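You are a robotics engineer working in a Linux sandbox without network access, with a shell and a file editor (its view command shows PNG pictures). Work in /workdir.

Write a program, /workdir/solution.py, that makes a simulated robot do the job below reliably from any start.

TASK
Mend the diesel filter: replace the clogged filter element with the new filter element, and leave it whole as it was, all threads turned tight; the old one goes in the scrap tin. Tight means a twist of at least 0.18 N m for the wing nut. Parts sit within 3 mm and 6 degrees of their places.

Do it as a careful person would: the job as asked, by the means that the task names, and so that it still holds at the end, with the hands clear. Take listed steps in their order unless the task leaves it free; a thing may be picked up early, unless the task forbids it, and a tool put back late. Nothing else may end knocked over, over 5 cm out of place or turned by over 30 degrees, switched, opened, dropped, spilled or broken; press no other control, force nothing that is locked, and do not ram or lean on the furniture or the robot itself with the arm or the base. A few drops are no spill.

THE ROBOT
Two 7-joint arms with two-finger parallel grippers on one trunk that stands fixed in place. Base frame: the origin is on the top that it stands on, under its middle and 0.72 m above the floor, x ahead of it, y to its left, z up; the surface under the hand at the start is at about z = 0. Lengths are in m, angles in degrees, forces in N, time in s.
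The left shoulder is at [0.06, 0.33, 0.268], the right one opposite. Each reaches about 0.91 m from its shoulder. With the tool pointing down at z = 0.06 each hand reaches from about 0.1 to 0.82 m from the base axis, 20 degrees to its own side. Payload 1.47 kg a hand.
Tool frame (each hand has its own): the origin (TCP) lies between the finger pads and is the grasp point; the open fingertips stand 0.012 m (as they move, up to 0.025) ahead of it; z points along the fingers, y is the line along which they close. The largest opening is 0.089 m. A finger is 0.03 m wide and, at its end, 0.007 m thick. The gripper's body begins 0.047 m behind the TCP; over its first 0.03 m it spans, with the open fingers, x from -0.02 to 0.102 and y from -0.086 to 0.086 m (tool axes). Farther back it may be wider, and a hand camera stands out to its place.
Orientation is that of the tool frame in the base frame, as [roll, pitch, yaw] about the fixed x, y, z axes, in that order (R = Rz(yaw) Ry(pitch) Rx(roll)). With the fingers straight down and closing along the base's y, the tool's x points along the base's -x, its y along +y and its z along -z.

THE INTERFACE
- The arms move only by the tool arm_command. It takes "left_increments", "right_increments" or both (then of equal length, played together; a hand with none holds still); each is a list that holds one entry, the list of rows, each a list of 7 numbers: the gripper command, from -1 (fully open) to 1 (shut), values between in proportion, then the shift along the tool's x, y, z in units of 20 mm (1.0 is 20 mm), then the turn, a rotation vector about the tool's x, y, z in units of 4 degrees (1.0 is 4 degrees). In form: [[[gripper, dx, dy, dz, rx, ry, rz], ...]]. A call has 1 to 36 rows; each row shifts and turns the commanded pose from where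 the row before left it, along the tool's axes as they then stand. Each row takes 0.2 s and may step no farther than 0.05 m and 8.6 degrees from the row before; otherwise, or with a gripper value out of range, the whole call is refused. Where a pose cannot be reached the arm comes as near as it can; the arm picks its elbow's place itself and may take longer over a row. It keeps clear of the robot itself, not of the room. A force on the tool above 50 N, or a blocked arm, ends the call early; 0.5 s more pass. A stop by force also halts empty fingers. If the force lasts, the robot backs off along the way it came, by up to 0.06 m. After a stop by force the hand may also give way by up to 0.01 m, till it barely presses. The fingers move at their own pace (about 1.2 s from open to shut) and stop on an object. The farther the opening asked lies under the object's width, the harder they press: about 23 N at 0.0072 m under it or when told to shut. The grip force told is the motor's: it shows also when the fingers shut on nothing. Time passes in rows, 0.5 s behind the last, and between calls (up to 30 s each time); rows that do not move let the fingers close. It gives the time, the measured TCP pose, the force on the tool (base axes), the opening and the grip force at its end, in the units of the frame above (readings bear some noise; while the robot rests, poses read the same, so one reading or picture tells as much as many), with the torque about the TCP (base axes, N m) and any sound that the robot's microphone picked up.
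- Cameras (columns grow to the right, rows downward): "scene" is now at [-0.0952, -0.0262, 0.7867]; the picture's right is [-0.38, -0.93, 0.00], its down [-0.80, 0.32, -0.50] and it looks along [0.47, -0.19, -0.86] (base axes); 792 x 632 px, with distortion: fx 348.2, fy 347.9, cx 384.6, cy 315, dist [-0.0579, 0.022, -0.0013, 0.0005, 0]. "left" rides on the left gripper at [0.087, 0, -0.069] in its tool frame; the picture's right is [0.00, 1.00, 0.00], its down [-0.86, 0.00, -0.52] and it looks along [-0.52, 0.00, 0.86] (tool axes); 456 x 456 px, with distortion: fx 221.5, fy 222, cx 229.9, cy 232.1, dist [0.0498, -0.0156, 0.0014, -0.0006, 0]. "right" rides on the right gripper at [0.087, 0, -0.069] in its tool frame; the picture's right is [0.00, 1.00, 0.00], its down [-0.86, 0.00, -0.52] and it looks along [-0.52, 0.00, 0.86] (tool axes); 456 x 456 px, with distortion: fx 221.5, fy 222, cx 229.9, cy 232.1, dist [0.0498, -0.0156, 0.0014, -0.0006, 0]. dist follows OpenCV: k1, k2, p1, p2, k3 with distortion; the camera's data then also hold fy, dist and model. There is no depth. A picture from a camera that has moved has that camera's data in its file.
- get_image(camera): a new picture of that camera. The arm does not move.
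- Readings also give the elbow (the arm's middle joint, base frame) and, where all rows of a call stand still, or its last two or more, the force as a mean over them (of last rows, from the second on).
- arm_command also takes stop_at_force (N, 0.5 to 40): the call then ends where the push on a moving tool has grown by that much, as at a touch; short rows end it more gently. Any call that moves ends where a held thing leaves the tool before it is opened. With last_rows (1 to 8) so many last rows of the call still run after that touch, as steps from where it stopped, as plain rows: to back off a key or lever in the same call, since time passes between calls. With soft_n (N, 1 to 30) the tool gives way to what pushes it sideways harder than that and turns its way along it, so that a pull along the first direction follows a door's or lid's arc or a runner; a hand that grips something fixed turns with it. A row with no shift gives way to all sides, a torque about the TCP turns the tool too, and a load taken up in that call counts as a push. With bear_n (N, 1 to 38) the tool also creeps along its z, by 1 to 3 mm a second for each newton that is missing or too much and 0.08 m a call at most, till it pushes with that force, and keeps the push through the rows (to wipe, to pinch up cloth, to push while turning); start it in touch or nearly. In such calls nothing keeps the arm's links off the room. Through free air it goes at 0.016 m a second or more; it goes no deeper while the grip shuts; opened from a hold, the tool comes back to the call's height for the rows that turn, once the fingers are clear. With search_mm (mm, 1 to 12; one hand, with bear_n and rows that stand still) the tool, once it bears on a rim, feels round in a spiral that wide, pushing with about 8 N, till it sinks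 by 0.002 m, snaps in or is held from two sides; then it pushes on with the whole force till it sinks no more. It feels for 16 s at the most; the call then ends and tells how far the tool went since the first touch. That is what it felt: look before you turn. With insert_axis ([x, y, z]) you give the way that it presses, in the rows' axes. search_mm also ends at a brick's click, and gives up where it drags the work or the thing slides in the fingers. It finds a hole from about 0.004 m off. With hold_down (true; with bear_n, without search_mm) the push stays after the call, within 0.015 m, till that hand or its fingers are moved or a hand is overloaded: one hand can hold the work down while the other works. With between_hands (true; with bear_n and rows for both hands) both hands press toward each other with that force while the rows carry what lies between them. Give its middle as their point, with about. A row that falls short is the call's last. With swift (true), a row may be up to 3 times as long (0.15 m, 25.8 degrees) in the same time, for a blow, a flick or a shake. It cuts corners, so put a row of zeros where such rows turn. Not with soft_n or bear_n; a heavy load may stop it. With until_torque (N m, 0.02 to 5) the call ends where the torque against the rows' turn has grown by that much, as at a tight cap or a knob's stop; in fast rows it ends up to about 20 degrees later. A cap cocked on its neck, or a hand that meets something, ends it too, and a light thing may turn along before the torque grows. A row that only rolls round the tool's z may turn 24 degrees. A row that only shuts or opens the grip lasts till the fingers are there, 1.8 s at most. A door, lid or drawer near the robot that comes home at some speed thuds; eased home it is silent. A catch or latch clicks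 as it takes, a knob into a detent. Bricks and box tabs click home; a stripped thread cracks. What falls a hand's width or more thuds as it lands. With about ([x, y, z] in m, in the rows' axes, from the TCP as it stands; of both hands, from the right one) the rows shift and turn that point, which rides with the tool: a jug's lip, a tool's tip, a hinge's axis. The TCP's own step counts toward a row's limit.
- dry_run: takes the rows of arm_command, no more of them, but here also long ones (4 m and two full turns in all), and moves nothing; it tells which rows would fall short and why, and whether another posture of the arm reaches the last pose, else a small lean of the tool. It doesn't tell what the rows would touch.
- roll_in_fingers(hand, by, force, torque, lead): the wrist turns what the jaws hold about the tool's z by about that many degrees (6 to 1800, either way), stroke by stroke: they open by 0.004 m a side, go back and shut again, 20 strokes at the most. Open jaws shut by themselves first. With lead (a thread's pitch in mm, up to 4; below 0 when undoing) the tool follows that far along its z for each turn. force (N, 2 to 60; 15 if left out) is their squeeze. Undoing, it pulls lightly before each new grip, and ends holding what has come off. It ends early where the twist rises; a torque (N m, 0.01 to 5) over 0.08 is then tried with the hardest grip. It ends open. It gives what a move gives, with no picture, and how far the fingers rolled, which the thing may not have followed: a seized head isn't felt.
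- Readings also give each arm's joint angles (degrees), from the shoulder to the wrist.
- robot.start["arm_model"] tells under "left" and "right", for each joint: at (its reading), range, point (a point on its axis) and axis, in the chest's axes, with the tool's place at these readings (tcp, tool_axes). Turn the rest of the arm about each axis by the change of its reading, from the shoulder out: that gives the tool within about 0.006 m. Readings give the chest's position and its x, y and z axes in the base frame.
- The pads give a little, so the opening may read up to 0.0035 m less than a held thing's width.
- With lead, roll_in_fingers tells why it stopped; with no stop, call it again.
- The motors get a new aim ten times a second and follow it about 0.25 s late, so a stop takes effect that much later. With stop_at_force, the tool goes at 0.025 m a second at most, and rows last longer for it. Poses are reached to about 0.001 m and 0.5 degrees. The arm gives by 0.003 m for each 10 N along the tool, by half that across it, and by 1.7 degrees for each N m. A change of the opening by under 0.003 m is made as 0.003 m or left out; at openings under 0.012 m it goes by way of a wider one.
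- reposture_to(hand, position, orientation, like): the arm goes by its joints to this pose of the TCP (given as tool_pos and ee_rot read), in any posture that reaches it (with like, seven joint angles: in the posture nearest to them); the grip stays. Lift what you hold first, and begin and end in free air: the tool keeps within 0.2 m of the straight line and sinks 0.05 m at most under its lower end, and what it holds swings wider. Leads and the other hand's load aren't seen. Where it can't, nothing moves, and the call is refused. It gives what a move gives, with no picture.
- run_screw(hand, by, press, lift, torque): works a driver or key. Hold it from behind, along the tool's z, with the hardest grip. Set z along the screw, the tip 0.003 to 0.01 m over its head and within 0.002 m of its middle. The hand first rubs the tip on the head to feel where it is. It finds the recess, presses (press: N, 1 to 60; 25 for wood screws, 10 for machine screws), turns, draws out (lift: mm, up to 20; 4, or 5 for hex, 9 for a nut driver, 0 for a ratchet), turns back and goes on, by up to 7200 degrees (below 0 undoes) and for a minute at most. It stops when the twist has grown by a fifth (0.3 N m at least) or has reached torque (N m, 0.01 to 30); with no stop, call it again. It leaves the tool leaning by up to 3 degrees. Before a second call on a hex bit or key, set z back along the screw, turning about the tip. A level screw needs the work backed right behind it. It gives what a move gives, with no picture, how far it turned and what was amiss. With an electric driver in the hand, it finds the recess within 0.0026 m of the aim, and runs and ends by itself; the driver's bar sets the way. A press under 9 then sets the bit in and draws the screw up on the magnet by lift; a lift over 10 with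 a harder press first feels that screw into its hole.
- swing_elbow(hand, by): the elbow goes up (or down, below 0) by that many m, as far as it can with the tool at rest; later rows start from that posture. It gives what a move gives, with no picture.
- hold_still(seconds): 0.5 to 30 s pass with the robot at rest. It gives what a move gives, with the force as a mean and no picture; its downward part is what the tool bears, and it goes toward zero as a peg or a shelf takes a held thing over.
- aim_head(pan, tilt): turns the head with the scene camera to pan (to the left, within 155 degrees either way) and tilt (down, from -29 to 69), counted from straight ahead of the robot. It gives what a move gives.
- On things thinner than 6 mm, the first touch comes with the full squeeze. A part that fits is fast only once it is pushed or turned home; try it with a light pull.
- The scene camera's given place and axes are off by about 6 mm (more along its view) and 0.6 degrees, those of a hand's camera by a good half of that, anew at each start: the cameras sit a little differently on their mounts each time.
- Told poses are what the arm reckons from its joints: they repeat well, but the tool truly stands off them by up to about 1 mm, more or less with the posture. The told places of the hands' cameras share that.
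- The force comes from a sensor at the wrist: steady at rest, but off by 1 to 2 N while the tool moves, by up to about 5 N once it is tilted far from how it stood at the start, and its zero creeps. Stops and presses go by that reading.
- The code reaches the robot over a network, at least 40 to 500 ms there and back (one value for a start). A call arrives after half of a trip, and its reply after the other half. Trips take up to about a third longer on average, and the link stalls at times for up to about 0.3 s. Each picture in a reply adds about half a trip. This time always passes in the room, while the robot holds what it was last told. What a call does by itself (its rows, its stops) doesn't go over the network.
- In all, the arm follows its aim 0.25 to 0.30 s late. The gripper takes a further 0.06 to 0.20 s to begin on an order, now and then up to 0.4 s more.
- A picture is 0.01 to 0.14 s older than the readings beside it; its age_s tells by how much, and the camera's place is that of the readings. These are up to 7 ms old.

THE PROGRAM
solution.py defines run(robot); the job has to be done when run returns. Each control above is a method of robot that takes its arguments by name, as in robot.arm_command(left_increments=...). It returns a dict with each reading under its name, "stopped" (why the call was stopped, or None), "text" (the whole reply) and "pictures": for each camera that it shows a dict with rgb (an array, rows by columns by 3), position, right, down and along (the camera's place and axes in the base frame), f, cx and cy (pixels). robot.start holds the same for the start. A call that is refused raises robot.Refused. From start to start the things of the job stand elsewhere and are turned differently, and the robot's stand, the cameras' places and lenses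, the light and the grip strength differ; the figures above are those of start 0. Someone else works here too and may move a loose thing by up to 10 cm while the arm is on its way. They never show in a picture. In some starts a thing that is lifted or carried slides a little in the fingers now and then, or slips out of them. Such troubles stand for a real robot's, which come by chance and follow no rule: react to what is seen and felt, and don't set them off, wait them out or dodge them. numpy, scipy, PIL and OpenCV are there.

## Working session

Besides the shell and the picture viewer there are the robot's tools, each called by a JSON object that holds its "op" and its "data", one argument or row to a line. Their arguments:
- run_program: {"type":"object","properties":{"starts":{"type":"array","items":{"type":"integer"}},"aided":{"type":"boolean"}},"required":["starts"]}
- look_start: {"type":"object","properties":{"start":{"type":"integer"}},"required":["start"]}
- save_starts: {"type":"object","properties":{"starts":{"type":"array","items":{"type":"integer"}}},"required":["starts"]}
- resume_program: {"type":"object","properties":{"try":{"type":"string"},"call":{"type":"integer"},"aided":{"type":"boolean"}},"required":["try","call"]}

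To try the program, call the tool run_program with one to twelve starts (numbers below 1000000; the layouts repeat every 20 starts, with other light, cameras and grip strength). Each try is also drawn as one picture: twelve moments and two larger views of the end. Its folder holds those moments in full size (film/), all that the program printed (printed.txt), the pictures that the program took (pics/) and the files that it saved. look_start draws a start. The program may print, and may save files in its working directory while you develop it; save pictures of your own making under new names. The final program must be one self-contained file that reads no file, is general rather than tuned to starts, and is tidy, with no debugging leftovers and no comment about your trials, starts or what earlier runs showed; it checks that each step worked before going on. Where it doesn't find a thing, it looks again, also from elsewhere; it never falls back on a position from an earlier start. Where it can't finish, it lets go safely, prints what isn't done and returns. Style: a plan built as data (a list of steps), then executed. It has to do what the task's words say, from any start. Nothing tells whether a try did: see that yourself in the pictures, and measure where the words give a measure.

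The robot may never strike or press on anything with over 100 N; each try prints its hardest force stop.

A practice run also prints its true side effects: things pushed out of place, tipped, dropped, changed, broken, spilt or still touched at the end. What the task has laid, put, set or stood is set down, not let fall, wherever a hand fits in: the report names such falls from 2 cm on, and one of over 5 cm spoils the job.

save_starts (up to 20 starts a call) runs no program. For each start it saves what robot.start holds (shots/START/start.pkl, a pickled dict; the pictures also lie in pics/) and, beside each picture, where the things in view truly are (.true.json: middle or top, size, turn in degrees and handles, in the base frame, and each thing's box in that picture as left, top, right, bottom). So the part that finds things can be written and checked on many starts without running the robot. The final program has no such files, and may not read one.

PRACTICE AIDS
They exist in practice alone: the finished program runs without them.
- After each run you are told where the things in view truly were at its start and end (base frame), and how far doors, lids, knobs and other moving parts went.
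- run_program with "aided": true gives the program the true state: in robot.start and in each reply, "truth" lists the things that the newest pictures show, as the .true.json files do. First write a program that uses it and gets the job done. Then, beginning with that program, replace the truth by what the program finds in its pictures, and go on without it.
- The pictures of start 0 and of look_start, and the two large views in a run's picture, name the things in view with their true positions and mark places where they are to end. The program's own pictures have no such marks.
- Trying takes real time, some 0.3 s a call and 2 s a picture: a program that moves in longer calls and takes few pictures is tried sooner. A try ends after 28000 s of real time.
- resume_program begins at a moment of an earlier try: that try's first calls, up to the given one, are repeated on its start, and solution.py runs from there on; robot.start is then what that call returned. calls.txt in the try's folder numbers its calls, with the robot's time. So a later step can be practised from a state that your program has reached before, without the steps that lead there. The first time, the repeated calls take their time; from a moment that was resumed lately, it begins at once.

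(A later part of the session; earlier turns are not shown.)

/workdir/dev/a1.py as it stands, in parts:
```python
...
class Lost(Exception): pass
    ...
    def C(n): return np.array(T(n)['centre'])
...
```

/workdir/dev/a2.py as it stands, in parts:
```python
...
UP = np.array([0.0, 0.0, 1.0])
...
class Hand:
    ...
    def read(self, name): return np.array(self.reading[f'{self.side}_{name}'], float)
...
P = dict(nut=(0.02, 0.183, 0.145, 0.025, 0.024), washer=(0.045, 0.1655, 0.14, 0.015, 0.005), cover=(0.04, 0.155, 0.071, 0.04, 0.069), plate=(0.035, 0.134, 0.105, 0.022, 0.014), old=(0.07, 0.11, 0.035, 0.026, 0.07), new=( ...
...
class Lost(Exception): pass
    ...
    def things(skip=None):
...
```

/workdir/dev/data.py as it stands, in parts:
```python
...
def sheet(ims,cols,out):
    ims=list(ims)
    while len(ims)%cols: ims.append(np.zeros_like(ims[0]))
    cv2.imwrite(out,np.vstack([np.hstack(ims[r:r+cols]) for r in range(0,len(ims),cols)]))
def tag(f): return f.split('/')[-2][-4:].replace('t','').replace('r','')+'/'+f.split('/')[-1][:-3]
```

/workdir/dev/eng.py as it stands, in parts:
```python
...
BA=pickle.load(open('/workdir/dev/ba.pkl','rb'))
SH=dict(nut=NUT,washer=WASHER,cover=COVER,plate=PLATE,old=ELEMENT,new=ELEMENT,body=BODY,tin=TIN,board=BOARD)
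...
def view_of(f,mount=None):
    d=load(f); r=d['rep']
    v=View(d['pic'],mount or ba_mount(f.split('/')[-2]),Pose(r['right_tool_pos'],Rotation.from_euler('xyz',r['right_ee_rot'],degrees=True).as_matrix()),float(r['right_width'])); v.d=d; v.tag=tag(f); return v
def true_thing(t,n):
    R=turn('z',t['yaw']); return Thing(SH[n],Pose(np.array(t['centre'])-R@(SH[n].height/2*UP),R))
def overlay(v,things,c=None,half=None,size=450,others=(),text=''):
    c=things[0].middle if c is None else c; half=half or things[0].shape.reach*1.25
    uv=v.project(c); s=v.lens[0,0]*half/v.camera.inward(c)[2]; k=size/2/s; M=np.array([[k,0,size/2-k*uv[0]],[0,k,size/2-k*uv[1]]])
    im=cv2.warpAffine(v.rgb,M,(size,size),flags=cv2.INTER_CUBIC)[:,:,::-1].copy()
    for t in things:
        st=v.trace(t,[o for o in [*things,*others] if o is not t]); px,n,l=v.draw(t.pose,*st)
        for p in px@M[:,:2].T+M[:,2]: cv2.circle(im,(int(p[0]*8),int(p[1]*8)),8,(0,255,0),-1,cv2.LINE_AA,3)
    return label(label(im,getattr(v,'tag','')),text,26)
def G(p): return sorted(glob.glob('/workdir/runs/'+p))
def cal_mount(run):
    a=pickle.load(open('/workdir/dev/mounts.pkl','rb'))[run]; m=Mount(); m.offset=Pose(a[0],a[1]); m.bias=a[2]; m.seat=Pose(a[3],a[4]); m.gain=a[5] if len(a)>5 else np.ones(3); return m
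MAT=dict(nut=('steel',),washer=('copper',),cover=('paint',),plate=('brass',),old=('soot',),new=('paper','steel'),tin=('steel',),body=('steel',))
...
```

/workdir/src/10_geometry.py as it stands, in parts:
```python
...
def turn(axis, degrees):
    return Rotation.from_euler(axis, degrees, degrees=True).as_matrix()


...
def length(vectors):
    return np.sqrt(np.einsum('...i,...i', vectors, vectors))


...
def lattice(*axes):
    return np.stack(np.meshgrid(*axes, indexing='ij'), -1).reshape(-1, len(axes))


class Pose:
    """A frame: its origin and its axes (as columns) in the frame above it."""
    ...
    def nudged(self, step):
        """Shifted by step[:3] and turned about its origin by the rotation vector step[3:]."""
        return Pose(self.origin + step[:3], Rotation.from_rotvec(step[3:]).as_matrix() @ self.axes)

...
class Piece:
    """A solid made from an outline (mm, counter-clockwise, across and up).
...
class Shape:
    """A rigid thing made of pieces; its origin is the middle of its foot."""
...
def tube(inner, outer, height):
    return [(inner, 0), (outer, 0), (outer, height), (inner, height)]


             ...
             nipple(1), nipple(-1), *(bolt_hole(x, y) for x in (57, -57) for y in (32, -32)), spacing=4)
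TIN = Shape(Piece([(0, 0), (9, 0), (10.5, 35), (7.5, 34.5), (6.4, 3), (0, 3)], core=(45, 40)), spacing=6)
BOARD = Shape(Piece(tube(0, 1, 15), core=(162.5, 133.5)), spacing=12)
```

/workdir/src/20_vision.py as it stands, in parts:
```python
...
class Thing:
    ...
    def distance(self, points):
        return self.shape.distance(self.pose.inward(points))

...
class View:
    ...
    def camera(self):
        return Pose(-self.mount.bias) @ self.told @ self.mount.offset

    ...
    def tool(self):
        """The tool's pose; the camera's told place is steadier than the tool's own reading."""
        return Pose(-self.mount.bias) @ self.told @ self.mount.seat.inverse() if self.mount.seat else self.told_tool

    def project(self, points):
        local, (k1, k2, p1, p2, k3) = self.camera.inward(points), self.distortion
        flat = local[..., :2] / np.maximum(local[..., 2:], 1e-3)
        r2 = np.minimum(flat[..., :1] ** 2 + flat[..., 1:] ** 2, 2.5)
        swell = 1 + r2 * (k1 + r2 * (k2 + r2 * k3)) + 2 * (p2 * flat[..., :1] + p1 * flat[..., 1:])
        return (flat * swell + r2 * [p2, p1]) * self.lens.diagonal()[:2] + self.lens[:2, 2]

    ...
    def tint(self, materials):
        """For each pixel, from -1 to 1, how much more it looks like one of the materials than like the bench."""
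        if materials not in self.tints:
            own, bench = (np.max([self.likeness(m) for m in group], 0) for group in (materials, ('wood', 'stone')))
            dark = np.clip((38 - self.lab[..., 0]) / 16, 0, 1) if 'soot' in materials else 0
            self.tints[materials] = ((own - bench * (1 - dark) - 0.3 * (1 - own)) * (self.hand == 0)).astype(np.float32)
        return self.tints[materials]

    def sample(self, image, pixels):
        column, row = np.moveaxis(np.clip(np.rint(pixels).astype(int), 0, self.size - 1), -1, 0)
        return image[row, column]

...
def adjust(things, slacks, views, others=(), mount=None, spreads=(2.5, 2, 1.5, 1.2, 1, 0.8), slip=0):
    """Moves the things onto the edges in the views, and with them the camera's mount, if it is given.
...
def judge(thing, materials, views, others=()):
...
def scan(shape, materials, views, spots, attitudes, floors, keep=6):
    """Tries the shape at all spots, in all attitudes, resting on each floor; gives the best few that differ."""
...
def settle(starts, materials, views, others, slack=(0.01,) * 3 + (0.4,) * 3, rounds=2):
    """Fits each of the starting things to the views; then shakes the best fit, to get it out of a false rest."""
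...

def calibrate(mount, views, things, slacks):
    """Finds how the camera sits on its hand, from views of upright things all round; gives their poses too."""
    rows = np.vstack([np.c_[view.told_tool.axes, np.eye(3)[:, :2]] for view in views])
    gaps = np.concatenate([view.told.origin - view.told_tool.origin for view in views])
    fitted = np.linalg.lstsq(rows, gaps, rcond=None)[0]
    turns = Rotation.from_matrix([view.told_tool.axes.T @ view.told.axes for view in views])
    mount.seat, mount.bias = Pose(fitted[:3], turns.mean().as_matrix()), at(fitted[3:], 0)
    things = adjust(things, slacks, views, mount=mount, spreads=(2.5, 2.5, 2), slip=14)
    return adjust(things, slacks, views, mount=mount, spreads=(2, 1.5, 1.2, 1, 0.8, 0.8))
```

```bash
cd /workdir; python3 - <<'E'
s=open('/workdir/src/20_vision.py').read()
s=s.replace('''    def sample(self, image, pixels):''','''    def clear(self, things):
        """1 where the picture shows neither the hand nor one of the things."""
        mask = (self.hand == 0).astype(np.uint8)
        for thing in things:
            for piece in thing.shape.pieces:
                points = thing.points[np.abs(piece.distance(thing.shape.hull)) < MM]
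                cv2.fillConvexPoly(mask, cv2.convexHull(np.rint(self.project(points)).astype(np.int32)), 0)
        return cv2.erode(mask, np.ones((5, 5), np.uint8))

    def sample(self, image, pixels):''')
s=s.replace('''def calibrate(''','''def leads(shape, materials, views, known, height, earlier=None):
    """Places worth a closer look, best first: they show the materials and differ from the earlier views, if any.

    `known` are the things whose places are known; `earlier` holds views from the same poses and what was known then.
    """
    cell = 2 * MM
    xs, ys = np.arange(-0.05, 0.85, cell), np.arange(-0.6, 0.6, cell)
    points = np.c_[lattice(xs, ys), np.full(len(xs) * len(ys), height)].reshape(len(xs), len(ys), 3)
    total, count = np.zeros(points.shape[:2], np.float32), np.zeros(points.shape[:2], np.float32)
    for number, view in enumerate(views):
        pixels = view.project(points).astype(np.float32)
        clear = cv2.remap(view.clear(known), pixels, None, cv2.INTER_NEAREST)
        evidence = cv2.remap(view.tint(materials), pixels, None, cv2.INTER_LINEAR)
        if earlier:
            past, past_pixels = earlier[0][number], earlier[0][number].project(points).astype(np.float32)
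            both = clear * cv2.remap(past.clear(earlier[1]), past_pixels, None, cv2.INTER_NEAREST)
            now, then = cv2.remap(view.lab, pixels, None, cv2.INTER_LINEAR), cv2.remap(past.lab, past_pixels, None, cv2.INTER_LINEAR)
            change = now - then
            drift = cv2.medianBlur(np.clip(change * both[..., None] * 2 + 128, 0, 255).astype(np.uint8), 61) / 2 - 64
            changed = np.clip((length((change - drift) * [0.6, 1, 1]) - 4) / 7, 0, 1)
            evidence = np.where(both, changed * (0.6 + 0.5 * evidence), 0.3 * evidence)
        total += clear * np.maximum(evidence, 0)
        count += clear
    size = 0.4 * shape.reach / cell
    heat = cv2.GaussianBlur(total, (0, 0), size) / (cv2.GaussianBlur(count, (0, 0), size) + 0.5)
    peaks = (heat == cv2.dilate(heat, np.ones((25, 25), np.uint8))) & (heat > 0.04)
    return points[peaks][np.argsort(-heat[peaks])], np.sort(heat[peaks])[::-1]


def calibrate(''')
open('/workdir/src/20_vision.py','w').write(s)
E
cat > /tmp/t7.py <<'E'
exec(open('/workdir/dev/eng.py').read())
def tt(A,skip):
    o=[]
    for q,t in A.items():
        if q in(skip,'board'): continue
        if t['tilt']<15 or t['tilt']>170: o.append(true_thing(t,q))
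        else: r=SH[q].reach*1e3*.8; o.append(Thing(Shape(Piece(tube(0,r,2*r)),spacing=6),Pose(np.array(t['centre'])-UP*r*1e-3)))
    return o
for run in [r for r in BA if r.startswith('013')][int(sys.argv[1])::2]:
    m=cal_mount(run); R=[view_of(f,m) for f in G(run+'/*survey_ref.pk')]; A0=R[-1].d['A']
    fs=[f for f in G(run+'/*survey_*.pk') if 'ref' not in f]
    for k in range(0,len(fs),4):
        V=[view_of(f,m) for f in fs[k:k+4]]; A=V[-1].d['A']; off=max(length(a.camera.origin-b.camera.origin) for a,b in zip(V,R))
        if off>.01 or len(V)<4: continue
        o=[]
        for n in ['nut','washer','cover','plate','old','new']:
            if n not in A or n=='new' and length(np.array(A[n]['centre'])-A0[n]['centre'])<.03 or length(np.array(A[n]['centre'][:2])-A['body']['centre'][:2])<.04: continue
            t0=time.time(); P,h=leads(SH[n],MAT[n],V,tt(A,n),.008+SH[n].height*.45,(R,tt(A0,None))); d=length(P[:,:2]-A[n]['centre'][:2]); i=np.flatnonzero(d<.03)
            o.append(f"{n}:"+(f"#{i[0]} {d[i[0]]*1e3:.0f}mm {h[i[0]]:.2f}/{np.delete(h,i).max(initial=0):.2f}" if len(i) else f"MISS{A[n]['centre']}{h[:1].round(2)}"))
        print(tag(fs[k])[:6],' | '.join(o),'%.1fs'%(time.time()-t0),flush=True)
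E
(python3 /tmp/t7.py 0 > /tmp/o0 2>&1 & python3 /tmp/t7.py 1 > /tmp/o1 2>&1; wait); cat /tmp/o0 /tmp/o1; sed -n 215,217p dev/a2.py
```

```text
40/056 nut:#0 4mm 0.24/0.12 | washer:#0 9mm 0.68/0.15 0.9s
40/093 nut:#0 4mm 0.24/0.12 | washer:#0 9mm 0.67/0.35 | cover:#0 11mm 0.70/0.06 | plate:#0 4mm 0.69/0.24 1.1s
40/126 nut:#1 2mm 0.24/0.25 | washer:#0 8mm 0.67/0.34 | cover:#0 10mm 0.70/0.08 | plate:#0 4mm 0.70/0.23 | old:#0 5mm 0.68/0.21 | new:#0 8mm 0.74/0.12 1.3s
47/058 nut:#0 15mm 0.41/0.09 | washer:#0 3mm 0.69/0.14 1.2s
47/103 nut:#0 13mm 0.40/0.13 | washer:#0 2mm 0.68/0.06 | cover:#0 1mm 0.59/0.00 | plate:#0 5mm 0.68/0.05 1.0s
47/136 nut:#0 13mm 0.42/0.20 | washer:#0 2mm 0.68/0.12 | cover:#0 1mm 0.63/0.00 | plate:#0 5mm 0.69/0.13 | old:#0 9mm 0.67/0.17 | new:#0 10mm 0.69/0.11 1.0s
49/093 nut:#0 3mm 0.25/0.13 | washer:#0 4mm 0.73/0.26 | cover:#0 1mm 0.60/0.05 | plate:#0 1mm 0.80/0.12 1.3s
49/119 nut:#0 4mm 0.25/0.19 | washer:#0 6mm 0.72/0.27 | cover:#0 3mm 0.68/0.00 | plate:#0 1mm 0.81/0.14 | old:#0 3mm 0.71/0.17 | new:#0 11mm 0.58/0.11 0.8s
54/056 nut:#0 11mm 0.22/0.04 | washer:#0 6mm 0.60/0.08 0.9s
42/052 nut:#0 5mm 0.29/0.16 | washer:#0 2mm 0.61/0.13 1.0s
42/089 nut:#0 5mm 0.29/0.16 | washer:#0 2mm 0.61/0.28 | cover:#0 15mm 0.70/0.08 | plate:#0 1mm 0.80/0.14 1.1s
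42/122 nut:#0 5mm 0.31/0.17 | washer:#0 1mm 0.62/0.27 | cover:#0 18mm 0.72/0.05 | plate:#0 2mm 0.80/0.14 | old:#0 15mm 0.75/0.26 | new:#0 13mm 0.31/0.12 1.3s
53/058 nut:#0 0mm 0.27/0.09 | washer:#0 3mm 0.44/0.09 0.9s
53/088 nut:#0 0mm 0.28/0.18 | washer:#0 3mm 0.49/0.23 | cover:#0 8mm 0.68/0.00 | plate:#0 6mm 0.78/0.11 1.0s
53/128 nut:#0 2mm 0.27/0.18 | washer:#0 3mm 0.45/0.20 | cover:#0 10mm 0.67/0.00 | plate:#0 6mm 0.79/0.10 | old:#0 3mm 0.75/0.23 | new:#0 7mm 0.54/0.10 1.1s
59/057 nut:#0 3mm 0.37/0.00 | washer:#0 2mm 0.66/0.11 1.0s
59/118 nut:#0 3mm 0.37/0.26 | washer:#0 5mm 0.53/0.46 | cover:#0 20mm 0.56/0.00 | plate:MISS[0.209, -0.104, 0.026][0.25] | old:#0 9mm 0.73/0.34 | new:#0 7mm 0.74/0.17 0.9s
    def survey(tag):
        for d, yaw in [([0.2, -0.08], 0), ([0.02, -0.08], 0), ([-0.06, -0.08], -180), ([0, -0.2], -90)]:
            h.move(at(F0[:2] + d, 0.38), yaw, 0); h.rest(); snap('survey_' + tag)
```

```bash
cd /workdir; cat > /tmp/t4.py <<'E'
exec(open('/tmp/t5.py').read().split('rng=')[0])
for run in list(BA)[int(sys.argv[1])::2]:
    m=cal_mount(run); V=[view_of(f,m) for f in G(run+'/00[0-4]*survey*.pk')][-4:]; C=[view_of(f,m) for f in G(run+'/*_cal.pk')]; A=C[-1].d['A']; F=np.array(A['body']['centre'])
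    oth=[true_thing(A[k],k) for k in ['body','cover']]; o=''
    for n in ['tin','new']:
        t0=time.time(); st=.005
        if n=='tin':
            spots=lattice(np.arange(max(.08,F[0]-.26),F[0]+.26,st),np.arange(F[1]-.32,F[1]+.18,st)); c=scan(TIN,MAT[n],V,spots,[turn('z',a) for a in range(0,180,12)],(0,.008,.015),3)
        else:
            P,h=leads(ELEMENT,('paper',),V,oth,.035); g=np.arange(-.03,.031,.004); o+=f' lead {length(P[0,:2]-A[n]["centre"][:2])*1e3:.0f} {h[:2].round(2)}'
            c=scan(ELEMENT,MAT[n],V,P[0,:2]+lattice(g,g),[np.eye(3)]+[turn('z',a)@turn('y',90) for a in range(0,180,12)],(0,.015),3)
        t1=time.time(); s=settle(c,MAT[n],V,oth,rounds=1)
        o+=f" {n} {np.round((s.thing.middle-A[n]['centre'])*1e3)} tilt {s.thing.pose.tilt:.0f}/{A[n]['tilt']} {s.edges:.2f} {s.colour:.2f} {s.score:.0f} {t1-t0:.0f}+{time.time()-t1:.0f}s |"
    print(run[-4:],o,flush=True)
E
(python3 /tmp/t4.py 0 > /tmp/o0 2>&1 & python3 /tmp/t4.py 1 > /tmp/o1 2>&1; wait); cat /tmp/o0 /tmp/o1
```

```text
art1  tin [-0.  1.  1.] tilt 9/12 0.72 -0.03 13 4+1s | lead 10 [0.49 0.05] new [ 1. -1. -3.] tilt 93/90 0.67 0.31 13 1+2s |
rt23  tin [-1. -1. -5.] tilt 5/0 0.69 0.22 20 3+2s | lead 9 [0.57 0.14] new [-1. -1. -4.] tilt 86/90 0.64 0.30 12 1+2s |
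rt30  tin [-0.  1. -3.] tilt 2/0 0.80 0.32 27 3+2s | lead 18 [0.23 0.07] new [-1.  0.  1.] tilt 1/0 0.76 0.21 15 1+2s |
rt38  tin [-1. -1. -3.] tilt 2/0 0.71 0.35 20 3+2s | lead 15 [0.19 0.11] new [ 2. -2. -0.] tilt 3/0 0.73 0.43 17 1+2s |
rt40  tin [ 2. -1. -3.] tilt 1/0 0.80 0.33 27 3+2s | lead 13 [0.18] new [ 3. -2.  0.] tilt 2/0 0.72 0.25 18 1+2s |
rt47  tin [ 0. -1. -3.] tilt 1/0 0.78 0.37 27 3+2s | lead 16 [0.14 0.06] new [ 2. -1.  0.] tilt 2/0 0.83 0.43 24 1+2s |
rt49  tin [ 0. -0. -3.] tilt 2/0 0.75 0.37 26 4+2s | lead 503 [0.14 0.06] new [ 106. -522.   -5.] tilt 102/0 0.42 -0.01 2 1+2s |
rt52  tin [-1. -1. -3.] tilt 3/0 0.71 0.35 24 3+3s | lead 16 [0.16 0.1 ] new [ 1. -2. -1.] tilt 4/0 0.70 0.29 18 1+3s |
rt54  tin [-1. -2. -3.] tilt 3/0 0.75 0.18 23 4+2s | lead 5 [0.49 0.13] new [ 2. -2. -8.] tilt 93/90 0.64 0.31 12 1+3s |
rt57  tin [ 0. -0. -4.] tilt 2/0 0.87 0.27 30 4+2s | lead 6 [0.59 0.1 ] new [ 2. -2. -4.] tilt 93/90 0.70 0.40 14 1+2s |
art2  tin [ 1. -3. -3.] tilt 9/0 0.53 0.33 14 5+2s | lead 18 [0.37 0.06] new [ 4. -1. -3.] tilt 2/0 0.75 0.26 16 1+2s |
rt25  tin [-2.  1. -0.] tilt 6/9 0.76 -0.01 15 3+1s | lead 15 [0.14 0.05] new [ 1. -1. -1.] tilt 0/0 0.85 0.03 18 1+2s |
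rt36  tin [ 1.  1. -3.] tilt 2/0 0.83 0.28 25 3+2s | lead 8 [0.55 0.13] new [ 3. -1. -5.] tilt 93/90 0.70 0.32 14 1+2s |
rt41  tin [-2. -3. -4.] tilt 7/12 0.60 0.12 9 3+1s | lead 8 [0.52 0.08] new [-1. -2. -2.] tilt 94/90 0.64 0.33 12 1+2s |
rt42  tin [-1.  0. -3.] tilt 4/0 0.77 0.03 23 4+2s | lead 20 [0.17 0.07] new [-0. -0.  1.] tilt 0/0 0.80 -0.23 14 1+2s |
rt48  tin [-1. -1. -4.] tilt 3/0 0.85 0.13 28 4+2s | lead 509 [0.2  0.16] new [  99. -479.  -25.] tilt 82/0 0.43 -0.16 2 1+2s |
rt51  tin [-1. -1. -3.] tilt 2/0 0.84 0.34 30 4+2s | lead 16 [0.11 0.09] new [-0. -1. -1.] tilt 0/0 0.81 0.28 22 1+3s |
rt53  tin [-1. -0. -3.] tilt 3/0 0.77 0.37 27 4+2s | lead 17 [0.08 0.07] new [ 1. -0. -1.] tilt 2/0 0.81 0.43 23 1+2s |
rt55  tin [-1.  1.  1.] tilt 9/11 0.74 0.18 21 4+3s | lead 15 [0.2] new [ 1. -2. -3.] tilt 2/0 0.80 0.42 23 1+2s |
rt59  tin [ 1. -1. -2.] tilt 4/0 0.74 0.21 23 4+2s | lead 13 [0.12 0.08] new [ 2. -3.  0.] tilt 3/0 0.75 0.34 20 1+2s |
```

```bash
cd /workdir; cat > /tmp/t8.py <<'E'
exec(open('/workdir/dev/eng.py').read())
from collections import defaultdict
rng=np.random.default_rng(1); out=defaultdict(list); ims=[]
for run in list(BA)[:8]:
  m=cal_mount(run); C=[view_of(f,m) for f in G(run+'/*_cal.pk')]; tb=true_thing(C[-1].d['A']['body'],'body')
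  b=adjust([tb],[np.array([.003,.003,.001,.001,.001,.05])],C,[true_thing(C[-1].d['A']['cover'],'cover')])[0]; sh=(b.pose.origin-tb.pose.origin)*[1,1,0]
  for tg in ['high','hover','around','grip','lifted','pre']:
    for f in G(f'{run}/*_{tg}.pk'):
        n=f.split('/')[-1].split('_')[1]
        if n not in SH or 'lying' in f: continue
        v=view_of(f,m); A=v.d['A']
        if n not in v.d['T'] or 3<A[n]['tilt']<177: continue
        t=true_thing(A[n],n).nudged(np.r_[sh,0,0,0]); oth=[true_thing(A['body'],'body')]+[true_thing(A[k],k) for k in ('cover','washer','nut','plate') if k!=n]
        held=tg in('grip','lifted','pre'); S=np.array([.003,.003,.001,.03,.03,.05] if held else [.005,.005,.0005,.003,.003,.2])
        if held: S[:2]=np.abs(v.tool.axes[:2,:2])@[.003,.0007]; S[3:5]=np.abs(v.tool.axes[:2,:2])@[.005,.06]
        t0=t.nudged(np.r_[v.tool.axes@[rng.uniform(-.002,.002),0,0],0,0,0])
        r=adjust([t0],[S],[v],oth)[0]; s=judge(r,MAT[n],[v],oth); e=(r.pose.origin-t.pose.origin)@v.tool.axes*1e3
        out[n,tg].append([*e,r.pose.tilt,s.edges,s.colour,s.extent])
        if held and abs(e[0])>1.3: ims.append(overlay(v,[r],size=300,others=oth,text=f'{e.round(1)} {r.pose.tilt:.1f} {s.edges:.2f}'))
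for k,a in sorted(out.items()): a=np.array(a); print(k,len(a),'mean',a.mean(0).round(2),'sd',a.std(0)[:4].round(2),'min edges',a[:,4].min().round(2))
print(len(ims)); sheet(ims[:18],6,'/tmp/m.png')
E
time python3 /tmp/t8.py
```

```text
Traceback (most recent call last):
  File "/tmp/t8.py", line 13, in <module>
    t=true_thing(A[n],n).nudged(np.r_[sh,0,0,0]); oth=[true_thing(A['body'],'body')]+[true_thing(A[k],k) for k in ('cover','washer','nut','plate') if k!=n]
                                                                                                 ~^^^
KeyError: 'plate'

real	0m1.794s
user	0m1.612s
sys	0m0.115s
```

```bash
cd /workdir; sed -i 's/core=(45, 40))/core=(44.4, 39.4))/' src/10_geometry.py; sed -i "s/'nut','plate') if k!=n\]/'nut','plate') if k!=n and k in A]/" /tmp/t8.py; time python3 /tmp/t8.py
```

```text
('cover', 'around') 12 mean [   0.2    -0.2     0.39    0.1     0.59    0.42 1137.51] sd [0.17 0.22 0.21 0.03] min edges 0.5
('cover', 'grip') 12 mean [   0.24   -0.17    0.7     0.6     0.6     0.48 1095.76] sd [0.14 0.38 0.27 0.17] min edges 0.52
('cover', 'high') 4 mean [ -0.09  -0.04  -0.17   0.05   0.67   0.65 867.14] sd [0.17 0.26 0.1  0.01] min edges 0.59
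('cover', 'hover') 12 mean [   0.19   -0.13    0.42    0.09    0.64    0.45 1118.9 ] sd [0.18 0.28 0.16 0.02] min edges 0.56
('cover', 'lifted') 11 mean [   0.12    0.04    0.33    0.49    0.6     0.43 1128.32] sd [0.3  0.37 0.43 0.12] min edges 0.53
('cover', 'pre') 4 mean [   0.02   -0.1     0.29    0.54    0.6     0.37 1122.82] sd [0.46 0.44 0.11 0.13] min edges 0.52
('new', 'around') 6 mean [ -0.81   0.05  -0.27   0.08   0.69   0.38 718.27] sd [0.52 0.33 0.25 0.05] min edges 0.64
('new', 'grip') 6 mean [ -0.78  -0.08  -0.41   0.75   0.68   0.26 578.68] sd [1.02 0.44 0.28 0.41] min edges 0.61
('new', 'high') 4 mean [ -0.38  -0.02   0.17   0.03   0.81   0.19 456.74] sd [0.22 0.1  0.1  0.02] min edges 0.76
('new', 'hover') 5 mean [ -0.81   0.06   0.19   0.06   0.76   0.3  689.44] sd [0.26 0.23 0.18 0.02] min edges 0.73
('new', 'lifted') 5 mean [ -0.04  -0.09  -0.85   0.21   0.71   0.38 686.62] sd [0.24 0.4  0.41 0.04] min edges 0.7
('new', 'pre') 4 mean [  0.42  -0.1   -0.61   0.17   0.7    0.33 685.15] sd [0.33 0.24 0.3  0.07] min edges 0.69
('nut', 'around') 4 mean [ -0.11  -0.34  -0.08   0.02   0.63  -0.29 477.52] sd [0.21 0.68 0.05 0.  ] min edges 0.53
('nut', 'grip') 10 mean [ -0.1   -0.13  -0.18   1.28   0.47  -0.15 123.46] sd [0.52 0.21 0.12 0.76] min edges 0.35
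('nut', 'high') 3 mean [  0.04  -0.44  -0.     0.     0.68   0.09 256.54] sd [0.32 0.29 0.01 0.  ] min edges 0.61
('nut', 'hover') 4 mean [  0.32  -0.28  -0.06   0.01   0.71  -0.12 400.98] sd [0.45 0.49 0.02 0.  ] min edges 0.65
('nut', 'lifted') 12 mean [ -0.14   0.06  -0.24   1.09   0.52  -0.3  127.19] sd [0.45 0.25 0.2  0.5 ] min edges 0.37
('nut', 'pre') 4 mean [ -0.75   0.05  -0.17   1.45   0.53  -0.33 121.27] sd [0.51 0.27 0.16 0.75] min edges 0.5
('old', 'around') 7 mean [ -0.51  -0.17   0.05   0.04   0.5    0.41 563.98] sd [0.57 0.27 0.29 0.02] min edges 0.46
('old', 'grip') 7 mean [ -1.25   0.05   0.27   0.42   0.46   0.4  460.48] sd [0.22 0.19 0.28 0.17] min edges 0.39
('old', 'hover') 7 mean [ -0.45  -0.31   0.08   0.01   0.54   0.48 518.86] sd [0.49 0.2  0.13 0.01] min edges 0.52
('old', 'lifted') 7 mean [ -0.78  -0.12   0.38   0.28   0.69   0.52 693.45] sd [0.43 0.31 0.37 0.14] min edges 0.64
('plate', 'around') 11 mean [ -0.41  -0.2   -0.07   0.03   0.63   0.36 411.13] sd [0.49 0.35 0.12 0.02] min edges 0.49
('plate', 'grip') 11 mean [ -0.77  -0.14   0.23   0.59   0.6    0.24 337.78] sd [0.62 0.31 0.42 0.63] min edges 0.44
('plate', 'high') 3 mean [ -0.59  -0.51   0.11   0.     0.78   0.81 295.11] sd [0.36 0.37 0.03 0.  ] min edges 0.73
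('plate', 'hover') 11 mean [ -0.44  -0.27   0.25   0.01   0.74   0.58 444.73] sd [0.38 0.32 0.13 0.01] min edges 0.63
('plate', 'lifted') 11 mean [ -0.4   -0.09   0.04   0.65   0.71   0.21 384.7 ] sd [0.38 0.39 0.28 0.52] min edges 0.62
('plate', 'pre') 4 mean [ -0.28   0.12  -0.17   0.58   0.76   0.01 368.43] sd [0.41 0.54 0.31 0.49] min edges 0.7
('washer', 'around') 15 mean [ -0.14  -0.14   0.27   0.01   0.75   0.18 298.19] sd [0.3  0.42 0.13 0.01] min edges 0.68
('washer', 'grip') 15 mean [ -0.3   -0.06   0.37   0.59   0.74   0.29 230.01] sd [0.29 0.34 0.22 0.24] min edges 0.56
('washer', 'high') 5 mean [ -0.61  -0.15   0.05   0.     0.8    0.86 160.21] sd [0.32 0.33 0.01 0.  ] min edges 0.74
('washer', 'hover') 15 mean [  0.01  -0.21   0.19   0.01   0.74   0.38 251.43] sd [0.52 0.38 0.08 0.01] min edges 0.53
('washer', 'lifted') 13 mean [ -0.76  -0.09   0.25   0.5    0.82   0.15 262.68] sd [0.54 0.46 0.32 0.34] min edges 0.58
('washer', 'pre') 4 mean [ -0.85  -0.12   0.2    0.53   0.86   0.04 262.89] sd [0.14 0.6  0.3  0.34] min edges 0.82
10
real	0m43.487s
user	0m40.449s
sys	0m2.297s
```

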